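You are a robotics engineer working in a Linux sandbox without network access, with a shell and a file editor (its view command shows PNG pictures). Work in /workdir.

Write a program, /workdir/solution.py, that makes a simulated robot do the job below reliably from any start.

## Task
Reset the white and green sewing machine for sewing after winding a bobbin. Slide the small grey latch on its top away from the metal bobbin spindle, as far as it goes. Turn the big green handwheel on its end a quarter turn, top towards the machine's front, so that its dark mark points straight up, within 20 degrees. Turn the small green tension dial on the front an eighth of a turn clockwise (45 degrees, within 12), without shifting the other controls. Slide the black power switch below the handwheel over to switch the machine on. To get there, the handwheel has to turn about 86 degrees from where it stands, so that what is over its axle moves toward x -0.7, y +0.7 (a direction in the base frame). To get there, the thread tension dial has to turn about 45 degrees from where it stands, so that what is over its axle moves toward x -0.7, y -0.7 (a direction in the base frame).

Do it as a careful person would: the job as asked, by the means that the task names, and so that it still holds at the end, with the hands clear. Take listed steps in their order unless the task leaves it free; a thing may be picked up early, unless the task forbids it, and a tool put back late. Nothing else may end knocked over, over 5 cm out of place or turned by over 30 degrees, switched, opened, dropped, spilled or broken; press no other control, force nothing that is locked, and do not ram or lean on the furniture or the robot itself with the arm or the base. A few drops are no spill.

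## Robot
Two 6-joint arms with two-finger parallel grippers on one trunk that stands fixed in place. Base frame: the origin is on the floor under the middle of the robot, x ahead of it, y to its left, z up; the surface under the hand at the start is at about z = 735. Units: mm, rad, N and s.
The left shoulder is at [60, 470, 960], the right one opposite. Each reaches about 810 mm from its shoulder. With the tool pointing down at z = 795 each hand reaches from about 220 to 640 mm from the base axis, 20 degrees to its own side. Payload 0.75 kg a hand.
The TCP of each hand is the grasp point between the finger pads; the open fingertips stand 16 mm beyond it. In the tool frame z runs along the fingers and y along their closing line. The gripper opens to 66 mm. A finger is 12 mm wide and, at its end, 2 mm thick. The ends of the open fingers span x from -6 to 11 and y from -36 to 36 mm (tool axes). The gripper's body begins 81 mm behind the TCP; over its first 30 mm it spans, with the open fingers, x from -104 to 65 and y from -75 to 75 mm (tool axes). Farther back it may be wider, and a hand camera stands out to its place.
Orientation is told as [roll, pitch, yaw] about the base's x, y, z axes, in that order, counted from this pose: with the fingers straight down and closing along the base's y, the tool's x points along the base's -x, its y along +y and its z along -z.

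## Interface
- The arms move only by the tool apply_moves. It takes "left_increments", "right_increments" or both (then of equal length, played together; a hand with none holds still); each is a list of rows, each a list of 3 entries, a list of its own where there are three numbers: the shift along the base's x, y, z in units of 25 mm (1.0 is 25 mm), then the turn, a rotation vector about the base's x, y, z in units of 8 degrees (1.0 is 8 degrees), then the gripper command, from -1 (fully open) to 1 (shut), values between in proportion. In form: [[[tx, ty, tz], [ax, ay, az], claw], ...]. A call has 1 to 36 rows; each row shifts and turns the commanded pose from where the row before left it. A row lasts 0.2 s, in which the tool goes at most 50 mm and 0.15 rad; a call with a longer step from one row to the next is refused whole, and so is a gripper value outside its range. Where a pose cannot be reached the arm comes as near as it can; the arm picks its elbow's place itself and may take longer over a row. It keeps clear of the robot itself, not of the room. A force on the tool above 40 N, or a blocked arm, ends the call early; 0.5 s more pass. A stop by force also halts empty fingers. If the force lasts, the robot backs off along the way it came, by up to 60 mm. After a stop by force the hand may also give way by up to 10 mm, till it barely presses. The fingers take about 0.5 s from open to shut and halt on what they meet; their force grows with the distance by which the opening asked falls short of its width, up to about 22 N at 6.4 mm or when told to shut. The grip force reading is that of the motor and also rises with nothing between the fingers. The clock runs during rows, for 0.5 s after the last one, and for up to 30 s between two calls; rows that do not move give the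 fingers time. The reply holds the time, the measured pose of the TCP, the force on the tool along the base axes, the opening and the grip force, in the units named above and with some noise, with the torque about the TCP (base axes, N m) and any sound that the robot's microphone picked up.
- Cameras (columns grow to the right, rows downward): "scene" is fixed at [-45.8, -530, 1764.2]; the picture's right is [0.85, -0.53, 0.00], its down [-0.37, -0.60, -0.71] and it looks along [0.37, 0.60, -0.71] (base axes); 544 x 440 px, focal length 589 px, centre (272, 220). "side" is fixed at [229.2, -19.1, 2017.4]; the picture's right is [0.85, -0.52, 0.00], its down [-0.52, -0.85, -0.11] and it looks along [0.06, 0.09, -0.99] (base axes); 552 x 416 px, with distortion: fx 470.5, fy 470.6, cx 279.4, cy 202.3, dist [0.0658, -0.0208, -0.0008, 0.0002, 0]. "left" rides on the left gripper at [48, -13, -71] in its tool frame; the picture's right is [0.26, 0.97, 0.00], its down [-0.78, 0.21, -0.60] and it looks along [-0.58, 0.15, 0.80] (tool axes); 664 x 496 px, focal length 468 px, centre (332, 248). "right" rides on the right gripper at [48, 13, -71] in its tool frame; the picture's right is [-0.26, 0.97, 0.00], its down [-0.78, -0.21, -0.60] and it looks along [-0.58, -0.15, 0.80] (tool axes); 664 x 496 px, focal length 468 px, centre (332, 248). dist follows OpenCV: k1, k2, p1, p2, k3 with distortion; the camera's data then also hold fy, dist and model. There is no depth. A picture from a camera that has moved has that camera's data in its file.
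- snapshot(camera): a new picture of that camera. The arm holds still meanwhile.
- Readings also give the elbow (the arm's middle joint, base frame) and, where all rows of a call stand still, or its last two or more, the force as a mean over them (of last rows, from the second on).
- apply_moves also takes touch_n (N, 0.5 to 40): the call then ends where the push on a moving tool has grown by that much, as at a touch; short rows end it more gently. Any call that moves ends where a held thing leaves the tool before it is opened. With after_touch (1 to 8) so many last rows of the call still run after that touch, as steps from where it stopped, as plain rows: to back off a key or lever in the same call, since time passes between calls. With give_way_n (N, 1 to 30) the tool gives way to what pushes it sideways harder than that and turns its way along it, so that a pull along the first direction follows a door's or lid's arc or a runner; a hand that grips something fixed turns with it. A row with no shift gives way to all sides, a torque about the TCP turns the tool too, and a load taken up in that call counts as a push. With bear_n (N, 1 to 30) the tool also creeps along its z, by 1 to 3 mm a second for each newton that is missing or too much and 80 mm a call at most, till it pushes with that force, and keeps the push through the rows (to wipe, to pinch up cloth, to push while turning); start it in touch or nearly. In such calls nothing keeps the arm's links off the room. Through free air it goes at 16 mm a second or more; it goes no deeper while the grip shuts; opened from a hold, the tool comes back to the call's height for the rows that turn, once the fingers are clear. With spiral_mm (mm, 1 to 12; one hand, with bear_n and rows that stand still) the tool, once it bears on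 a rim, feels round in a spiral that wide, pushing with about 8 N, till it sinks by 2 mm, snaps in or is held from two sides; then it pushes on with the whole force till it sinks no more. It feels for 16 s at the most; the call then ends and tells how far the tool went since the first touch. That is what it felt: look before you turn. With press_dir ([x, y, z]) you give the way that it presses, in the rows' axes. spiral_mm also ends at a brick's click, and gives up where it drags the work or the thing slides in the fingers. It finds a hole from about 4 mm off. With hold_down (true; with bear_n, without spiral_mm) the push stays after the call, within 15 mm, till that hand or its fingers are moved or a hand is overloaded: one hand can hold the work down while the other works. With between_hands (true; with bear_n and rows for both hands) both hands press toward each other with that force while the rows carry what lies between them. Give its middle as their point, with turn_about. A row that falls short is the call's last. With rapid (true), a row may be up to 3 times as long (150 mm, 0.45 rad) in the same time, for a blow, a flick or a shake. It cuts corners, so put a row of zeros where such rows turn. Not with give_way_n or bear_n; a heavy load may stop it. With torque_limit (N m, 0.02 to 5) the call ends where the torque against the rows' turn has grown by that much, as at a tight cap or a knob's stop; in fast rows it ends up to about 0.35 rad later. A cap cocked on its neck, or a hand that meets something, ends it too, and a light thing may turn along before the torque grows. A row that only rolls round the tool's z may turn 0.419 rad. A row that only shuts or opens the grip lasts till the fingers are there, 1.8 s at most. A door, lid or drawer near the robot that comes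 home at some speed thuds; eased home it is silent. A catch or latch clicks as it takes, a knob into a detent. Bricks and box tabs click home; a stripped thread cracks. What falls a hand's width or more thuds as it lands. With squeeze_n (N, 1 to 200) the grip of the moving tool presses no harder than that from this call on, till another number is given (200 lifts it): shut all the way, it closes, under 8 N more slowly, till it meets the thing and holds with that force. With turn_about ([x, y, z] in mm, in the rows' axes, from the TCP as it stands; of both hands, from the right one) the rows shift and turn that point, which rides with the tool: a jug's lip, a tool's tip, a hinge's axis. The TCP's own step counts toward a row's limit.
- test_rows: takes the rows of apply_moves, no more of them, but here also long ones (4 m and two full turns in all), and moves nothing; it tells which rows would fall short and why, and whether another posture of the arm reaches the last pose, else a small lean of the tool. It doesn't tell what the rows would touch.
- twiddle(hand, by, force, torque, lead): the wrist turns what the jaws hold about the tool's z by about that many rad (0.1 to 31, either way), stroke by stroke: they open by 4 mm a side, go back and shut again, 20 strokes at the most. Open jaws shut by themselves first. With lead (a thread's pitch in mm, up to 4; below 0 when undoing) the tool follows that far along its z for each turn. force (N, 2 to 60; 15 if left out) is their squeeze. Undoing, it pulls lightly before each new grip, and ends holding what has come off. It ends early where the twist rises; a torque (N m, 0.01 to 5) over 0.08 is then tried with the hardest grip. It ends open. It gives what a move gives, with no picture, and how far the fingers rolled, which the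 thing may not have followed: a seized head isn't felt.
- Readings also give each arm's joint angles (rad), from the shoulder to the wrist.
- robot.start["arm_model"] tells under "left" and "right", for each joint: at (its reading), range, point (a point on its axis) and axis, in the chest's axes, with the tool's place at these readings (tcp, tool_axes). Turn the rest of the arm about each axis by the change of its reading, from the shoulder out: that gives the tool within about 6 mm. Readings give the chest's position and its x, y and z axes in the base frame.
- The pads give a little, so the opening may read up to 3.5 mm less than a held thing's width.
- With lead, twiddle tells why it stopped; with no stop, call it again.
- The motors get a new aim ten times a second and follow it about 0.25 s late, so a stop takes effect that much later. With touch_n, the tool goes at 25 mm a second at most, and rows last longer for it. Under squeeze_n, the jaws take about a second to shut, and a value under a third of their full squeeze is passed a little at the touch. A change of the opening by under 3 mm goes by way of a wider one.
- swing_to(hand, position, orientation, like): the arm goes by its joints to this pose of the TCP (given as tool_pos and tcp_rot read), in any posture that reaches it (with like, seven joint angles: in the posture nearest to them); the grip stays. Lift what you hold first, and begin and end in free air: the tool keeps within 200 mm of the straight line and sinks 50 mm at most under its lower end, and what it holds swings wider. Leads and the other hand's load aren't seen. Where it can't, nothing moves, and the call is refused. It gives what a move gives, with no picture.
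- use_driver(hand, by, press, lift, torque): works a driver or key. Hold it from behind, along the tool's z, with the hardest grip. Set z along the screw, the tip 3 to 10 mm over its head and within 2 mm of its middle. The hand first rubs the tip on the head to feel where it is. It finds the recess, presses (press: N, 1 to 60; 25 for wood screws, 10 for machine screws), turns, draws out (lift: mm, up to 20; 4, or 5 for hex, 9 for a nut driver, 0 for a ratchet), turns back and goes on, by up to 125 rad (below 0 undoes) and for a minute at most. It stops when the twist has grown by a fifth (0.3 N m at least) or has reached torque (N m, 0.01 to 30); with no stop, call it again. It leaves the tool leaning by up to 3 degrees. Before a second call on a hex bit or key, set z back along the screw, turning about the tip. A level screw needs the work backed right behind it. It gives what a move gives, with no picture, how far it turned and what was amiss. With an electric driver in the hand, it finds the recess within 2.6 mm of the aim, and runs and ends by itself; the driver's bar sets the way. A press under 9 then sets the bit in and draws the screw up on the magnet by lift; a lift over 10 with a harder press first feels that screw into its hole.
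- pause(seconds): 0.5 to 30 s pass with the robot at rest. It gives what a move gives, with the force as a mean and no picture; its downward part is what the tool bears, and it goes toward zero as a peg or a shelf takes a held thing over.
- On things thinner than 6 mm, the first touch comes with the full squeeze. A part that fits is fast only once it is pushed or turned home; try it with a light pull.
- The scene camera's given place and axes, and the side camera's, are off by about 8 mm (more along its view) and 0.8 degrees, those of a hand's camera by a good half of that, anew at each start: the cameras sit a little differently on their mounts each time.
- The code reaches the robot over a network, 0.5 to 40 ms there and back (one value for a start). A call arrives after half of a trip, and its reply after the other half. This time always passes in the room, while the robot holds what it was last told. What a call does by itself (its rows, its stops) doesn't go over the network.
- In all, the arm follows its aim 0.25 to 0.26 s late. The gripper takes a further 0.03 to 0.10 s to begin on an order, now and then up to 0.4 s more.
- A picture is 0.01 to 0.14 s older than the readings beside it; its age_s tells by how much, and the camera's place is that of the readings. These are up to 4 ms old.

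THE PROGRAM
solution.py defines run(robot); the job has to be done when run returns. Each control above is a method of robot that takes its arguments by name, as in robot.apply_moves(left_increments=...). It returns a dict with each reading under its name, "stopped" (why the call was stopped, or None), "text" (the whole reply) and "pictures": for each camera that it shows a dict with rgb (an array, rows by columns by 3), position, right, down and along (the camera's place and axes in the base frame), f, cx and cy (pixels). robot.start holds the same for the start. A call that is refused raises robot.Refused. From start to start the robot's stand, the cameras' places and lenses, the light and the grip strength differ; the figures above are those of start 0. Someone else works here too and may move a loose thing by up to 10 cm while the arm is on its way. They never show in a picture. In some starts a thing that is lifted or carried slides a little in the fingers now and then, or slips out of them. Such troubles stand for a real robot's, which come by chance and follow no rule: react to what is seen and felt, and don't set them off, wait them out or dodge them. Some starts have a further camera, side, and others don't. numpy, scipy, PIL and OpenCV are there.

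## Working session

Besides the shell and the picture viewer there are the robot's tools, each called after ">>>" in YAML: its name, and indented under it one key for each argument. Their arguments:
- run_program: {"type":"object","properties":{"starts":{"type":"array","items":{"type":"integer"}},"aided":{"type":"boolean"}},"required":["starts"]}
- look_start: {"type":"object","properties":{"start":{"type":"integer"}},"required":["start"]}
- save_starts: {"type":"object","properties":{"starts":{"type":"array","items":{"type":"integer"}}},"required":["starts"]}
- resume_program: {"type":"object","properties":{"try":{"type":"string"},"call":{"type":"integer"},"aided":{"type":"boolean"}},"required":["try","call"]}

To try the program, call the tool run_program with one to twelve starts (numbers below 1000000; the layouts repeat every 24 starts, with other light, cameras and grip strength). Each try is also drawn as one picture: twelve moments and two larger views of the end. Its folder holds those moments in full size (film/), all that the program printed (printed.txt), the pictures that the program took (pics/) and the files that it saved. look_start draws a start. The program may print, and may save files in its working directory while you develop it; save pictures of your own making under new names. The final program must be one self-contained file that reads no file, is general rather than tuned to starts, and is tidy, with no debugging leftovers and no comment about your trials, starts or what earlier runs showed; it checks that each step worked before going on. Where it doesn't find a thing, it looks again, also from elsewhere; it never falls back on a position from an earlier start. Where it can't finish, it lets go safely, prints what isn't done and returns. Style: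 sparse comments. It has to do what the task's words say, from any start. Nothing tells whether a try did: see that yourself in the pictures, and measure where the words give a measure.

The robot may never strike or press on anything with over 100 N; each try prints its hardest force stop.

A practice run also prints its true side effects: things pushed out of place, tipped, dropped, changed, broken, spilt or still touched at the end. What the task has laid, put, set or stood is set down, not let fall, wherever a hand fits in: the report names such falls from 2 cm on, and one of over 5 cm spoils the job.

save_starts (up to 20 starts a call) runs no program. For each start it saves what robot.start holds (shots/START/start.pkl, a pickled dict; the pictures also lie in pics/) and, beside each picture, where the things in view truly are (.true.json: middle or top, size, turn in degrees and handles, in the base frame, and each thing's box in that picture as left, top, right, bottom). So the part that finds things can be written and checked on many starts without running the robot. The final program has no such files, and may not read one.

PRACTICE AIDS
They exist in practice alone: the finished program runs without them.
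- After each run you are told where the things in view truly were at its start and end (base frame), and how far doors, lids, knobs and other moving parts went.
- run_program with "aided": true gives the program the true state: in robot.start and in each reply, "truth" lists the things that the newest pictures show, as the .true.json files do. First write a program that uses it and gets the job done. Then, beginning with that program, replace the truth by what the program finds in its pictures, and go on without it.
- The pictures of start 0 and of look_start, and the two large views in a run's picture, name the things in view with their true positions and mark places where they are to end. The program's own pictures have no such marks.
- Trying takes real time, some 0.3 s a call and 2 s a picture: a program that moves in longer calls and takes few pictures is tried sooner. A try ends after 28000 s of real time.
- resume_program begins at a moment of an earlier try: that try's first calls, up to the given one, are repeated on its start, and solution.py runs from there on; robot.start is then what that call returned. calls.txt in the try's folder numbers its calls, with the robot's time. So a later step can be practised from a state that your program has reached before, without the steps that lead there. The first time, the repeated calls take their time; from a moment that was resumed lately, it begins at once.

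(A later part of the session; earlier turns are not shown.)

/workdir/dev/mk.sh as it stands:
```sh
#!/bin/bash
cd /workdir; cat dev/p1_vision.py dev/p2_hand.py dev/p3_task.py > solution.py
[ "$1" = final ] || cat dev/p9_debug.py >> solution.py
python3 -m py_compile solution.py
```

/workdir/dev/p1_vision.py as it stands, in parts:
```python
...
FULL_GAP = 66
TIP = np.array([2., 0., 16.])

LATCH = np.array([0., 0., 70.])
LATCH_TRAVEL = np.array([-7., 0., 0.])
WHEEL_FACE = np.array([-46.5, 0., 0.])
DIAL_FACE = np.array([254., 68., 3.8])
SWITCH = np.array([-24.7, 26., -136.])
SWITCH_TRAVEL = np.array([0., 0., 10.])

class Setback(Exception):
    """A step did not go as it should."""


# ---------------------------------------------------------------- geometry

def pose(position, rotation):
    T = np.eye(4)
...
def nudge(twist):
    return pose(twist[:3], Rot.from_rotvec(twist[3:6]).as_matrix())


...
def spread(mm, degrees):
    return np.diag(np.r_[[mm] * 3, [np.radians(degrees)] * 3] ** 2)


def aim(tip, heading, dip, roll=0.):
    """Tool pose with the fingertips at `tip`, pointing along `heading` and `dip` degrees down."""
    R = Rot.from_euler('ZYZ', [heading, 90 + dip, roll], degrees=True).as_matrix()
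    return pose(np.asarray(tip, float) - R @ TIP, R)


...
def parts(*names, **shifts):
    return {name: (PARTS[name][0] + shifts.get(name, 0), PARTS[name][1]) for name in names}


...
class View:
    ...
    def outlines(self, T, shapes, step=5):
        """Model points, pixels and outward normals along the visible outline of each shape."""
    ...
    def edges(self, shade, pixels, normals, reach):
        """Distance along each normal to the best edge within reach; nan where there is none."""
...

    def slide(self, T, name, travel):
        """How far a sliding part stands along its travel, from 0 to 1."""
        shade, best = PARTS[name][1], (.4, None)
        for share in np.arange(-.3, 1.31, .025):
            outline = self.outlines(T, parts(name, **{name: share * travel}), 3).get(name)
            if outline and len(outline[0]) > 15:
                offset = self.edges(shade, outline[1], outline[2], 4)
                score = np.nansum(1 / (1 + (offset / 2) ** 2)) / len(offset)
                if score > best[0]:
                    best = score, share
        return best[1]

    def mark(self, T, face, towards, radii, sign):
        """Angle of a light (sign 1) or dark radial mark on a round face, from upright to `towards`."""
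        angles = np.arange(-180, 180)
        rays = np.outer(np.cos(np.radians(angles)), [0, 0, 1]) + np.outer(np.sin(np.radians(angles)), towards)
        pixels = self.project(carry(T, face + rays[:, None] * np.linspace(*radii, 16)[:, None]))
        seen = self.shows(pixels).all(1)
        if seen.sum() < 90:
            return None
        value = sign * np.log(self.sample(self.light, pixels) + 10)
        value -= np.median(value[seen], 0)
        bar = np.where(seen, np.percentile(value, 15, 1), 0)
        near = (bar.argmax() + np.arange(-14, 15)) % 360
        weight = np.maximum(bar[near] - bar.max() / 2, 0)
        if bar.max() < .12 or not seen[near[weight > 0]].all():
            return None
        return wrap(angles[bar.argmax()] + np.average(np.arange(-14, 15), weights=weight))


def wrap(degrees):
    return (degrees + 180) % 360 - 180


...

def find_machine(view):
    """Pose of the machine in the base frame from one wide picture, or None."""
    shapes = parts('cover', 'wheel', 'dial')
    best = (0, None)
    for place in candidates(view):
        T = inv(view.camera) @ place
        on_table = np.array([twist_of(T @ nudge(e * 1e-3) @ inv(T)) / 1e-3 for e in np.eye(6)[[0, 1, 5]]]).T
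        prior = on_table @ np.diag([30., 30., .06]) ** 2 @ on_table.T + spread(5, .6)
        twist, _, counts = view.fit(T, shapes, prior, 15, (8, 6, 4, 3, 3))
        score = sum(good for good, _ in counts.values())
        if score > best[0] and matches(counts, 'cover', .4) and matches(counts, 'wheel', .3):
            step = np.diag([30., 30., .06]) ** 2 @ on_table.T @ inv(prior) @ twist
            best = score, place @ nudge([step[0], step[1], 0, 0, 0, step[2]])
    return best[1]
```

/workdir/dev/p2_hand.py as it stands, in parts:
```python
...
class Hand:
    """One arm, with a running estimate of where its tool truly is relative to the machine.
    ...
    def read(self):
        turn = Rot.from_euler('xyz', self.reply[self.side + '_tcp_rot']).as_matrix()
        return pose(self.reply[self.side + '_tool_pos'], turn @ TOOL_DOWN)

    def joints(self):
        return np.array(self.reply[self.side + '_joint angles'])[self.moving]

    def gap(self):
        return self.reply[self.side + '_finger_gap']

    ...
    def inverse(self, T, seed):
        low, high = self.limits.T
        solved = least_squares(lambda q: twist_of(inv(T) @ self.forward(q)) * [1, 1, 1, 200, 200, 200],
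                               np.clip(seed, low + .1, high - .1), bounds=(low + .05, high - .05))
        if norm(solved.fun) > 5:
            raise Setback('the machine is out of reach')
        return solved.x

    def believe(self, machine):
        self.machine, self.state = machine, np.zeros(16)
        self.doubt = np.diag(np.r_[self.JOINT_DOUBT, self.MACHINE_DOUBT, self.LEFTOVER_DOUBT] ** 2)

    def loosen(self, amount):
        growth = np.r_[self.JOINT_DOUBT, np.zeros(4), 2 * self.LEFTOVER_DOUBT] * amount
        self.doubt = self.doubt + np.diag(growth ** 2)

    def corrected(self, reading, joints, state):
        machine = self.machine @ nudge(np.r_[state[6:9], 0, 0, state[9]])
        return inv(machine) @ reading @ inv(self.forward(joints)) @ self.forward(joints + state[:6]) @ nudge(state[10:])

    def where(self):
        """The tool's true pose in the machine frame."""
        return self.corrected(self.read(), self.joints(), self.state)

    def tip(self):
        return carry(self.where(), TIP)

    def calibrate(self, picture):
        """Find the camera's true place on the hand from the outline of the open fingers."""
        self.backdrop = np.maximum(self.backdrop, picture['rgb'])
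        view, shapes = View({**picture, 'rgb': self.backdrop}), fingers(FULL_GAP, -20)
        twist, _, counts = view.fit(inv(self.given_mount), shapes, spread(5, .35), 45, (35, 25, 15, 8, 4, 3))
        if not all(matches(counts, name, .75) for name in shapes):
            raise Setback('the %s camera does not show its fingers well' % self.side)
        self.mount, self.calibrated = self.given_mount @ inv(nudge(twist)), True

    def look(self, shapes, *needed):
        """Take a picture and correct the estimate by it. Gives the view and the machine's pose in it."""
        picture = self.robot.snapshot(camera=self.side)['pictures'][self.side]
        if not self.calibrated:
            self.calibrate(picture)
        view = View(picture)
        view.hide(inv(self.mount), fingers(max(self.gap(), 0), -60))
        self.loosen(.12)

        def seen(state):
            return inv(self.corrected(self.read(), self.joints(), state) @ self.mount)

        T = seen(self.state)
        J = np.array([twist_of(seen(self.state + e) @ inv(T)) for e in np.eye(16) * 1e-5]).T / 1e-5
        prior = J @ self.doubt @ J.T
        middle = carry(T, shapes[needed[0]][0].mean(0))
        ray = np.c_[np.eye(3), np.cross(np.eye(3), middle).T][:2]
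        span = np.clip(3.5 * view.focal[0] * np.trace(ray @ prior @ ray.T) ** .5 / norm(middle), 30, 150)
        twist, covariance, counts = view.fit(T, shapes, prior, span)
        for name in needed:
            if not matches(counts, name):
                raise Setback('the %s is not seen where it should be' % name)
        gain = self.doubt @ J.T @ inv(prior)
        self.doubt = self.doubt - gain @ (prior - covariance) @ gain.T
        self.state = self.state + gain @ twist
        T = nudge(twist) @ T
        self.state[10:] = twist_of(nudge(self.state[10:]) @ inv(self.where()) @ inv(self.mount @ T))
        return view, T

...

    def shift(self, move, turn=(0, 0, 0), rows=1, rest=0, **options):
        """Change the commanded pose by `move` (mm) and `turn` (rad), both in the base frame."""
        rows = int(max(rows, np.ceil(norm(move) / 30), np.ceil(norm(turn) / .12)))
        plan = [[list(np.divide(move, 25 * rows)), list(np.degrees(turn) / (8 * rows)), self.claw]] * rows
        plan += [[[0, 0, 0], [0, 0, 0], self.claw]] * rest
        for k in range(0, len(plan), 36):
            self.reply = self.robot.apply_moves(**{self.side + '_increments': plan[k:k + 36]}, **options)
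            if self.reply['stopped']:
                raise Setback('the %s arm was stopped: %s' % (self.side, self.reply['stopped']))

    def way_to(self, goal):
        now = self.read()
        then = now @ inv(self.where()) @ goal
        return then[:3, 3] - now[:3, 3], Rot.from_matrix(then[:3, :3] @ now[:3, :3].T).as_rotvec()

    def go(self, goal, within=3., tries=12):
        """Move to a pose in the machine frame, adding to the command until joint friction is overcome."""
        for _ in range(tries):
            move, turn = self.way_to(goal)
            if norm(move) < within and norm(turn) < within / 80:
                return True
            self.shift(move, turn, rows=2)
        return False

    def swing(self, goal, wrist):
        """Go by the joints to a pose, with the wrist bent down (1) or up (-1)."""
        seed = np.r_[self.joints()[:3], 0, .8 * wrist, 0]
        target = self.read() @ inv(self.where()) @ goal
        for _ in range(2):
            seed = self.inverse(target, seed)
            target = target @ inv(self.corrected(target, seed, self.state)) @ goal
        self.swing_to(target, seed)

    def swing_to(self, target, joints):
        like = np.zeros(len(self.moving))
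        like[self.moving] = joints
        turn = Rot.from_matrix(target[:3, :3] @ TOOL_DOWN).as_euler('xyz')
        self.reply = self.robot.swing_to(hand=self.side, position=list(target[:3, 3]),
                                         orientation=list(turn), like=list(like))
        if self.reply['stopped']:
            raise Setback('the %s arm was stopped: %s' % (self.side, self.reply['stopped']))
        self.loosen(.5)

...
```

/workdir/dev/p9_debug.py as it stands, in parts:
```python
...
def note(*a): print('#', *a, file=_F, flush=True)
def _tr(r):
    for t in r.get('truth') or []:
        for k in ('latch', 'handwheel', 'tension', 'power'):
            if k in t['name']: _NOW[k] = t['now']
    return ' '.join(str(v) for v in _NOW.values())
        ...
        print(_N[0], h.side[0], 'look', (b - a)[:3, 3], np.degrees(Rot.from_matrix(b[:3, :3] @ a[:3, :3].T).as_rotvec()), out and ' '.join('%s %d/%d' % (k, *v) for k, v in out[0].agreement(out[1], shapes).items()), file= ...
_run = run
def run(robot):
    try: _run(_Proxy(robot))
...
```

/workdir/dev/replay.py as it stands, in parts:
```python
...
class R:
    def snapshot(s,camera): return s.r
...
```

View /workdir/runs/007_start0/film.png

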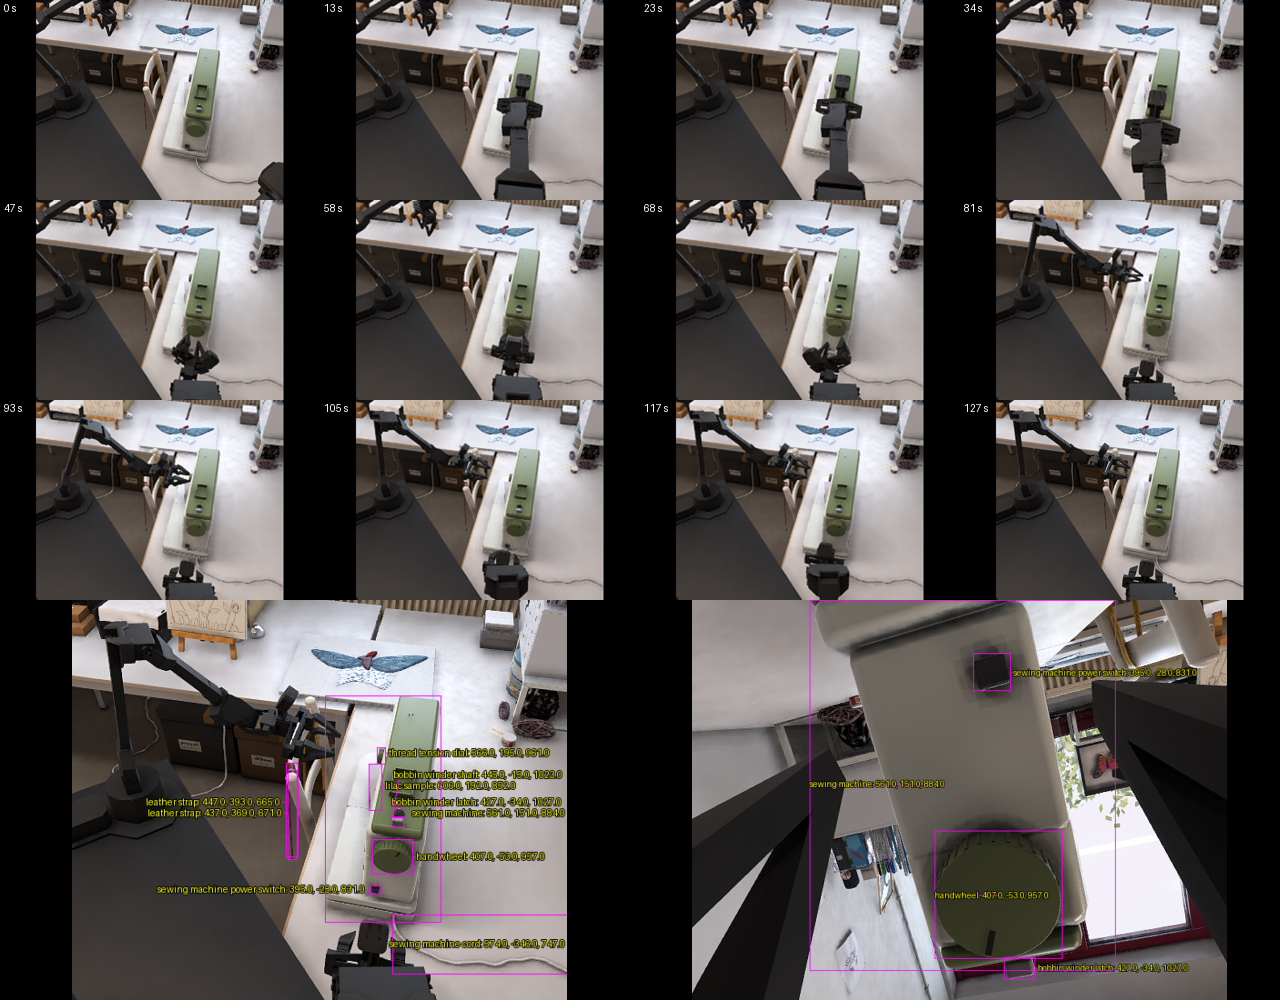

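```bash
cd /workdir && python3 - <<'E'
import re
s=open('dev/p1_vision.py').read()
s=s.replace('''class Setback(Exception):
    """A step did not go as it should."""
''','''class Setback(Exception):
    """A step did not go as it should."""


class Unseen(Setback):
    """A picture does not show what is sought."""
''')
a=s.index('    def slide(self'); b=s.index('    def mark(self')
s=s[:a]+'''    def slide(self, T, name, travel):
        """How far a sliding part stands along its travel, from 0 to 1."""
        best = (.4, None)
        for share, aside in itertools.product(np.arange(-.4, 1.41, .05), np.arange(-4, 5)):
            shapes = parts(name, **{name: share * travel + [0, aside, 0]})
            outline = self.outlines(T, shapes, 3).get(name)
            if outline and len(outline[0]) > 15:
                offset = self.edges(shapes[name][1], outline[1], outline[2], 4)
                score = np.nansum(1 / (1 + (offset / 2) ** 2)) / len(offset)
                if score > best[0]:
                    best = score, share
        if best[1] is None:
            raise Unseen('the %s is not seen' % name)
        return best[1]

'''+s[b:]
s=s.replace('''        if seen.sum() < 90:
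            return None
''','''        if seen.sum() < 90:
            raise Unseen('the marked face is hidden')
''').replace('''all():
            return None
        return wrap(''','''all():
            raise Unseen('the mark is not seen')
        return wrap(''')
s=s.replace("def find_machine(view):","def find_machine(view, degrees=.6):").replace("spread(5, .6)","spread(5, degrees)")
s=s.replace('''"""Pose of the machine in the base frame from one wide picture, or None."""''','''"""The machine's pose in the base frame, or None, from a camera whose aim is known to `degrees`."""''')
open('dev/p1_vision.py','w').write(s)

s=open('dev/p2_hand.py').read()
s=s.replace("raise Setback('the %s camera does","raise Unseen('the %s camera does").replace("raise Setback('the %s is not seen where","raise Unseen('the %s is not seen where")
a=s.index('    def go(self'); b=s.index('    def swing(self')
s=s[:a]+'''    def go(self, goal, within):
        """Move to a pose in the machine frame, adding to the command until joint friction is overcome."""
        for attempt in range(16):
            move, turn = self.way_to(goal)
            if max(norm(move), 80 * norm(turn)) < within * (1 if attempt < 10 else 2):
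                return
            self.shift(move, turn, rows=max(2, norm(move) / (4 * within)))
        raise Setback('the %s hand does not get to its place' % self.side)

'''+s[b:]
a=s.index('    def swing(self'); b=s.index('    def swing_to(self')
s=s[:a]+'''    def bend_wrist(self, goal, wrist):
        """Go by the joints to a pose, unless the wrist is already bent down (1) or up (-1) as asked."""
        if self.joints()[4] * wrist > 0:
            return
        seed = np.r_[self.joints()[:3], 0, .8 * wrist, 0]
        target = self.read() @ inv(self.where()) @ goal
        for _ in range(2):
            seed = self.inverse(target, seed)
            target = target @ inv(self.corrected(target, seed, self.state)) @ goal
        self.swing_to(target, seed)
        self.loosen(.5)

'''+s[b:]
a=s.index('        self.reply = self.robot.swing_to')
s=s[:a]+'''        self.accept(self.robot.swing_to(hand=self.side, position=list(target[:3, 3]),
                                        orientation=list(turn), like=list(like)))

    def open(self, gap=FULL_GAP):
        self.claw = 1 - 2 * gap / FULL_GAP
        self.shift((0, 0, 0), rest=3)

    def grip(self, name, width):
        self.open(0)
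        if abs(self.gap() - width) > 5:
            raise Setback('the fingers missed the %s' % name)

    def push(self, direction, step, least, most, force):
        """Creep on until, after `least` mm or more, the tool is held up by `force` above its running friction."""
        direction = np.divide(direction, norm(direction))
        start, gone, running = self.tip(), 0., []
        for _ in range(40):
            self.shift(self.machine[:3, :3] @ direction * step)
            before, gone = gone, (self.tip() - start) @ direction
            load = -self.force() @ direction
            if gone - before > .4 * step:
                running.append(load)
            elif gone > least and running and load > np.median(running) + force:
                return
            if load > MAX_LOAD:
                return
            if gone > most:
                break
        raise Setback('the %s hand met no resistance' % self.side)

    def roll(self, degrees, rate=4):
        self.shift((0, 0, 0), self.read()[:3, 2] * np.radians(degrees), rows=np.ceil(abs(degrees) / rate))

    def back_off(self, distance):
        """Draw back along the fingers, and up a little since the arm sags when it reverses."""
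        self.shift(-distance * self.read()[:3, 2] + [0, 0, 10], rows=distance / 10)

    def park(self):
        self.open()
        if norm(self.read()[:3, 3] - self.home[0][:3, 3]) > 60:
            self.back_off(70)
        self.swing_to(*self.home)
'''
s=s.replace('''    def shift(self, move, turn=(0, 0, 0), rows=1, rest=0, **options):''','''    def accept(self, reply):
        self.reply = reply
        if reply['stopped']:
            raise Setback('the %s arm was stopped: %s' % (self.side, reply['stopped']))

    def shift(self, move, turn=(0, 0, 0), rows=1, rest=0):''')
s=s.replace('''            self.reply = self.robot.apply_moves(**{self.side + '_increments': plan[k:k + 36]}, **options)
            if self.reply['stopped']:
                raise Setback('the %s arm was stopped: %s' % (self.side, self.reply['stopped']))
''','''            self.accept(self.robot.apply_moves(**{self.side + '_increments': plan[k:k + 36]}))
''')
open('dev/p2_hand.py','w').write(s)
s=open('dev/p1_vision.py').read()
s=s.replace("TIP = np.array([2., 0., 16.])\n","TIP = np.array([2., 0., 16.])\nMAX_LOAD = 32\n")
open('dev/p1_vision.py','w').write(s)
s=open('dev/p9_debug.py').read()
s=s.replace("_run = run\n","Hand.look = _lk\n"+'''def _meas(name):
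    f = getattr(View, name)
    def g(*a, **k):
        r = None
        try:
            r = f(*a, **k); return r
        finally: note(name, a[2], r if r is None else round(float(r), 2), '|', _tr({}))
    setattr(View, name, g)
_meas('slide'); _meas('mark')
_run = run
''')
open('dev/p9_debug.py','w').write(s)
E
cat > dev/p3_task.py <<'E'


# ---------------------------------------------------------------- the job

TOP_VIEW = aim([-195, 0, 155], 0, 58)
LATCH_VIEW = aim([-92, 0, 146], 0, 52)
END_VIEW = aim([-150, 10, -105], 0, 25)
FRONT_VIEW = aim([254, 215, 155], -80, 60)
DIAL_VIEW = aim([254, 160, 10], -90, 10)
FRONT = parts('cover', 'dial', 'needle key', 'start key')


def observe(hand, place, read, within=5):
    """What `read` finds from a place or, failing that, from farther back and to either side."""
    for aside in (0, 15, -15):
        hand.go(place @ nudge([0, aside, -abs(aside), 0, 0, 0]), within)
        try:
            return read(hand)
        except Unseen as trouble:
            reason = str(trouble)
    raise Unseen(reason)


def sight(shapes, *needed):
    return lambda hand: hand.look(shapes, *needed)


def latch_share(hand):
    view, T = hand.look(parts('cover', 'wheel'), 'cover')
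    return np.clip(view.slide(T, 'latch', LATCH_TRAVEL), 0, 1)


def switch_share(hand):
    view, T = hand.look(parts('cover', 'wheel'), 'wheel')
    return np.clip(view.slide(T, 'switch', SWITCH_TRAVEL), 0, 1)


def wheel_angle(hand):
    """Degrees from upright to the wheel's mark, positive towards the front."""
    view, T = hand.look(parts('cover', 'wheel'), 'wheel')
    return view.mark(T, WHEEL_FACE, [0, 1, 0], (21, 32), -1)


def dial_angle(hand):
    """Degrees from upright to the dial's mark, clockwise."""
    view, T = hand.look(FRONT, 'dial')
    return view.mark(T, DIAL_FACE, [-1, 0, 0], (8, 13), 1)


def come_to_end(hand):
    if hand.joints()[4] > 0:
        observe(hand, TOP_VIEW, sight(parts('cover', 'wheel'), 'wheel', 'cover'), 15)
    hand.bend_wrist(END_VIEW, -1)


def roll_until(hand, remaining, todo, most):
    """Roll the hand, `most` degrees at most, until `remaining` finds nothing left to turn."""
    for _ in range(6):
        step = np.clip(todo, -min(45, most), min(45, most))
        hand.roll(step)
        most -= abs(step)
        try:
            todo = remaining()
        except Unseen:
            todo -= step
        if abs(todo) < 3 or most < 1:
            return


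def slide_latch(hand, notes):
    observe(hand, TOP_VIEW, sight(parts('cover', 'wheel'), 'wheel', 'cover'), 15)
    share = observe(hand, LATCH_VIEW, latch_share)
    for _ in range(3):
        place = LATCH + share * LATCH_TRAVEL
        shapes = parts('cover', 'wheel', 'latch', latch=share * LATCH_TRAVEL)
        observe(hand, aim(place + [-40, 0, 35], 0, 45), sight(shapes, 'latch', 'cover'), 3)
        # Arriving in the direction of the pull takes up the joints' friction beforehand.
        hand.go(aim(place + [7, 0, 11], 0, 45), 3)
        hand.go(aim(place + [1, 0, 1], 0, 45), 1.3)
        hand.grip('latch', 20)
        hand.push(LATCH_TRAVEL, 1.2, 5 - 7 * share, 14, 5)
        hand.open()
        hand.back_off(30)
        share = observe(hand, LATCH_VIEW, latch_share)
        if share > .8:
            return
    raise Setback('the latch stays short of its end')


def turn_wheel(hand, notes):
    """The wheel is wider than the jaws, so the spread fingertips bear on its face and roll."""
    def on_axle(x, roll):
        goal = aim([x, 0, 0], 0, 0, roll)
        goal[1:3, 3] = 0
        return goal

    come_to_end(hand)
    angle = observe(hand, END_VIEW, wheel_angle)
    for force in (7, 10, 13):
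        if abs(angle) < 10:
            return
        roll = np.clip(-angle * .6, -50, 50)
        hand.go(on_axle(-100, 0), 6)
        observe(hand, on_axle(-78, roll), wheel_angle, 3)
        hand.open(54)
        hand.go(on_axle(-62, roll), 2)
        hand.go(on_axle(-54, roll), 1.5)
        hand.push([1, 0, 0], .8, 3, 16, force)
        roll_until(hand, lambda: wheel_angle(hand), angle, 125)
        hand.back_off(40)
        hand.open()
        angle = observe(hand, END_VIEW, wheel_angle)
    if abs(angle) >= 10:
        raise Setback('the mark on the handwheel is %.0f degrees off' % angle)


def turn_dial(hand, notes):
    observe(hand, FRONT_VIEW, sight(FRONT, 'dial', 'cover'), 15)
    hand.bend_wrist(DIAL_VIEW, -1)
    angle = observe(hand, DIAL_VIEW, dial_angle)
    target = notes.setdefault('dial', angle + 45)
    for _ in range(3):
        todo = wrap(target - angle)
        if abs(todo) < 6:
            break
        roll = np.clip(-todo / 2, -30, 30)
        observe(hand, aim(DIAL_FACE + [0, 27, 0], -90, 0, roll), dial_angle, 3)
        hand.go(aim(DIAL_FACE + [0, 8, 0], -90, 0, roll), 2.5)
        hand.go(aim(DIAL_FACE + [0, -8, 0], -90, 0, roll), 1.3)
        hand.grip('dial', 37)
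        roll_until(hand, lambda: wrap(target - dial_angle(hand)), todo, 70)
        hand.open()
        hand.back_off(30)
        angle = observe(hand, DIAL_VIEW, dial_angle)
    if abs(wrap(target - angle)) >= 6:
        raise Setback('the dial is %.0f degrees off' % wrap(angle - target))
    hand.park()


def slide_switch(hand, notes):
    come_to_end(hand)
    share = observe(hand, END_VIEW, switch_share)
    for _ in range(3):
        place = SWITCH + share * SWITCH_TRAVEL
        shapes = parts('wheel', 'switch', switch=share * SWITCH_TRAVEL)
        observe(hand, aim(place + [-40, 0, 6], 0, 15), sight(shapes, 'switch'), 3)
        hand.go(aim(place + [-15, 0, -5], 0, 12), 2.5)
        hand.go(aim(place + [1, 0, -3], 0, 12), 1.5)
        hand.go(aim(place + [1, 0, 0], 0, 12), 1.3)
        hand.grip('switch', 17)
        hand.push(SWITCH_TRAVEL, 2.5, 7 - 10 * share, 20, 4)
        hand.open()
        hand.back_off(30)
        share = observe(hand, END_VIEW, switch_share)
        if share > .7:
            return
    raise Setback('the switch stays short of its end')


def locate(robot, hands, skip):
    """The machine's pose from a fixed camera or, failing that, from a raised hand turned inwards."""
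    fixed = [name for name in ('scene', 'side') if name in robot.start['pictures']]
    cameras = fixed + list(hands)
    for name in cameras[skip:] + cameras[:skip]:
        for heading in (None,) if name in fixed else (55, 30, 80):
            if heading:
                hand = hands[name]
                hand.park()
                hand.shift((0, 0, 0), (0, 0, np.radians(heading) * -np.sign(hand.home[0][1, 3])))
            machine = find_machine(View(robot.snapshot(camera=name)['pictures'][name]), .6 if name in fixed else 3)
            if machine is not None:
                return machine
    raise Unseen('the sewing machine is not in sight')


def run(robot):
    hands = {side: Hand(robot, side) for side in ('right', 'left')}
    steps = [('slide the bobbin latch', 'right', slide_latch), ('turn the handwheel', 'right', turn_wheel),
             ('turn the tension dial', 'left', turn_dial), ('switch the machine on', 'right', slide_switch)]

    def park(*sides):
        for side in sides:
            for _ in range(2):
                try:
                    hands[side].park()
                    break
                except (Setback, robot.Refused) as trouble:
                    print('While drawing back:', trouble)

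    machine, notes, failures = None, {}, 0
    while steps and failures < 5:
        what, side, step = steps[0]
        try:
            if machine is None:
                machine = locate(robot, hands, failures // 2)
                for hand in hands.values():
                    hand.believe(machine)
            step(hands[side], notes)
            steps, failures = steps[1:], 0
        except (Setback, robot.Refused) as trouble:
            print('Could not %s: %s' % (what, trouble))
            machine, failures = None, failures + 1
            park(side, *(set(hands) - {side}))
    park('right')
    print('Not done: ' + ', '.join(what for what, _, _ in steps) if steps else 'All four controls are set.')
E
dev/mk.sh; cat > dev/tr.sh <<'E'
#!/bin/bash
# compact trace: looks and measures only
grep -E '^#| look ' $1/trace.txt | sed 's/  */ /g' | cut -c1-170
E
chmod +x dev/tr.sh
```

```text
(no output)
```

>>> run_program:
  starts: [0,1,2]
  aided: true

```text
start 0: the program ran to its end; ended at 130 s after 115 calls; force stops 0; side effects: none; picture: runs/008_start0/film.png
truly, at the start (base frame, mm): bobbin winder latch middle [430.0, -30.0, 1027.0], slid to 7.0 (shut 0.0, open 7.0); handwheel middle [405.0, -54.0, 957.0], turned to 273.7 degrees (shut 0.0, open 360.0); thread tension dial middle [565.0, 194.0, 961.0], turned to -0.0 degrees (shut -120.0, open 120.0); sewing machine power switch middle [394.0, -29.0, 821.0], slid to -0.0 (shut 0.0, open 10.0); speed slider middle [456.0, 83.0, 814.0], slid to 0.0 (shut 0.0, open 58.0); embroidery hoop middle [377.0, -541.0, 739.0], turned 55.0 degrees; bobbin middle [441.0, -415.0, 741.0], turned -45.0 degrees; bobbin middle [417.0, -375.0, 741.0], turned -45.0 degrees
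truly, at the end (base frame, mm): bobbin winder latch middle [425.0, -35.0, 1027.0], slid to 0.0 (shut 0.0, open 7.0); handwheel middle [405.0, -54.0, 957.0], turned to 360.8 degrees (shut 0.0, open 360.0); thread tension dial middle [565.0, 194.0, 961.0], turned to 44.6 degrees (shut -120.0, open 120.0); sewing machine power switch middle [394.0, -29.0, 831.0], slid to 10.0 (shut 0.0, open 10.0); speed slider middle [456.0, 83.0, 814.0], slid to 0.0 (shut 0.0, open 58.0); embroidery hoop middle [377.0, -541.0, 739.0], turned 55.0 degrees; bobbin middle [441.0, -415.0, 741.0], turned -45.0 degrees; bobbin middle [417.0, -375.0, 741.0], turned -45.0 degrees; needle up-down key middle [612.0, 232.0, 948.0], slid to -0.0 (shut 0.0, open 2.0); bobbin middle [481.0, -438.0, 741.0], turned -45.0 degrees; start key middle [633.0, 254.0, 948.0], slid to -0.0 (shut 0.0, open 2.0)
truly, parts that move: bobbin winder latch slides from 0 (shut) to 7 (open) mm: 7 at the start, -0 to 7 on the way, 0 at the end; handwheel turns from 0 (shut) to 360 (open) degrees: 273.7 at the start, 273.7 to 361 on the way, 360.8 at the end; thread tension dial turns from -120 (shut) to 120 (open) degrees: -0 at the start, -0 to 44.6 on the way, 44.6 at the end; sewing machine power switch slides from 0 (shut) to 10 (open) mm: -0 at the start, -0 to 10 on the way, 10 at the end; speed slider slides from 0 (shut) to 58 (open) mm: 0 at the start, 0 to 0 on the way, 0 at the end; bobbin winder shaft turns from 0 (shut) to 360 (open) degrees: -0 at the start, -0 to -0 on the way, -0 at the end; needle up-down key slides from 0 (shut) to 2 (open) mm: -0 at the start, -0 to -0 on the way, -0 at the end; start key slides from 0 (shut) to 2 (open) mm: -0 at the start, -0 to -0 on the way, -0 at the end
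All four controls are set.

start 1: the program ran to its end; ended at 256 s after 236 calls; force stops 0; side effects: none; picture: runs/008_start1/film.png
truly, at the start (base frame, mm): bobbin winder latch middle [536.0, 6.0, 1027.0], slid to 7.0 (shut 0.0, open 7.0); handwheel middle [512.0, -19.0, 957.0], turned to 273.7 degrees (shut 0.0, open 360.0); thread tension dial middle [671.0, 230.0, 961.0], turned to -0.0 degrees (shut -120.0, open 120.0); sewing machine power switch middle [500.0, 6.0, 821.0], slid to -0.0 (shut 0.0, open 10.0); speed slider middle [562.0, 118.0, 814.0], slid to 0.0 (shut 0.0, open 58.0)
truly, at the end (base frame, mm): bobbin winder latch middle [531.0, 1.0, 1027.0], slid to 0.0 (shut 0.0, open 7.0); handwheel middle [512.0, -19.0, 957.0], turned to 356.8 degrees (shut 0.0, open 360.0); thread tension dial middle [671.0, 230.0, 961.0], turned to 46.3 degrees (shut -120.0, open 120.0); sewing machine power switch middle [500.0, 7.0, 831.0], slid to 10.0 (shut 0.0, open 10.0); speed slider middle [563.0, 118.0, 814.0], slid to 0.0 (shut 0.0, open 58.0); embroidery hoop middle [483.0, -506.0, 739.0], turned 55.0 degrees
truly, parts that move: bobbin winder latch slides from 0 (shut) to 7 (open) mm: 7 at the start, -0 to 7 on the way, 0 at the end; handwheel turns from 0 (shut) to 360 (open) degrees: 273.7 at the start, 273.7 to 360.8 on the way, 356.8 at the end; thread tension dial turns from -120 (shut) to 120 (open) degrees: -0 at the start, -0 to 46.3 on the way, 46.3 at the end; sewing machine power switch slides from 0 (shut) to 10 (open) mm: -0 at the start, -0 to 10 on the way, 10 at the end; speed slider slides from 0 (shut) to 58 (open) mm: 0 at the start, 0 to 0 on the way, 0 at the end; bobbin winder shaft turns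 from 0 (shut) to 360 (open) degrees: -0 at the start, -0 to -0 on the way, 0 at the end; needle up-down key slides from 0 (shut) to 2 (open) mm: -0 at the start, -0 to -0 on the way, -0 at the end; start key slides from 0 (shut) to 2 (open) mm: -0 at the start, -0 to -0 on the way, -0 at the end
Could not slide the bobbin latch: the latch stays short of its end
All four controls are set.

start 2: the program ran to its end; ended at 150 s after 136 calls; force stops 0; side effects: none; picture: runs/008_start2/film.png
truly, at the start (base frame, mm): bobbin winder latch middle [501.0, -30.0, 1027.0], slid to 7.0 (shut 0.0, open 7.0); handwheel middle [476.0, -54.0, 957.0], turned to 273.7 degrees (shut 0.0, open 360.0); thread tension dial middle [636.0, 194.0, 961.0], turned to -0.0 degrees (shut -120.0, open 120.0); sewing machine power switch middle [465.0, -29.0, 821.0], slid to -0.0 (shut 0.0, open 10.0); speed slider middle [527.0, 83.0, 814.0], slid to 0.0 (shut 0.0, open 58.0)
truly, at the end (base frame, mm): bobbin winder latch middle [496.0, -35.0, 1027.0], slid to 0.0 (shut 0.0, open 7.0); handwheel middle [476.0, -54.0, 957.0], turned to 359.1 degrees (shut 0.0, open 360.0); thread tension dial middle [636.0, 194.0, 961.0], turned to 44.6 degrees (shut -120.0, open 120.0); sewing machine power switch middle [465.0, -29.0, 831.0], slid to 10.0 (shut 0.0, open 10.0); speed slider middle [527.0, 83.0, 814.0], slid to 0.0 (shut 0.0, open 58.0); embroidery hoop middle [448.0, -541.0, 739.0], turned 55.0 degrees
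truly, parts that move: bobbin winder latch slides from 0 (shut) to 7 (open) mm: 7 at the start, -0 to 7 on the way, 0 at the end; handwheel turns from 0 (shut) to 360 (open) degrees: 273.7 at the start, 273.7 to 360.9 on the way, 359.1 at the end; thread tension dial turns from -120 (shut) to 120 (open) degrees: -0 at the start, -0 to 44.6 on the way, 44.6 at the end; sewing machine power switch slides from 0 (shut) to 10 (open) mm: -0 at the start, -0 to 10 on the way, 10 at the end; speed slider slides from 0 (shut) to 58 (open) mm: 0 at the start, 0 to 0 on the way, 0 at the end; bobbin winder shaft turns from 0 (shut) to 360 (open) degrees: -0 at the start, -0 to -0 on the way, -0 at the end; dot stitch key slides from 0 (shut) to 2 (open) mm: -0 at the start, -0 to -0 on the way, -0 at the end; needle bar slides from 0 (shut) to 24 (open) mm: -0 at the start, -0 to -0 on the way, -0 at the end
All four controls are set.
```

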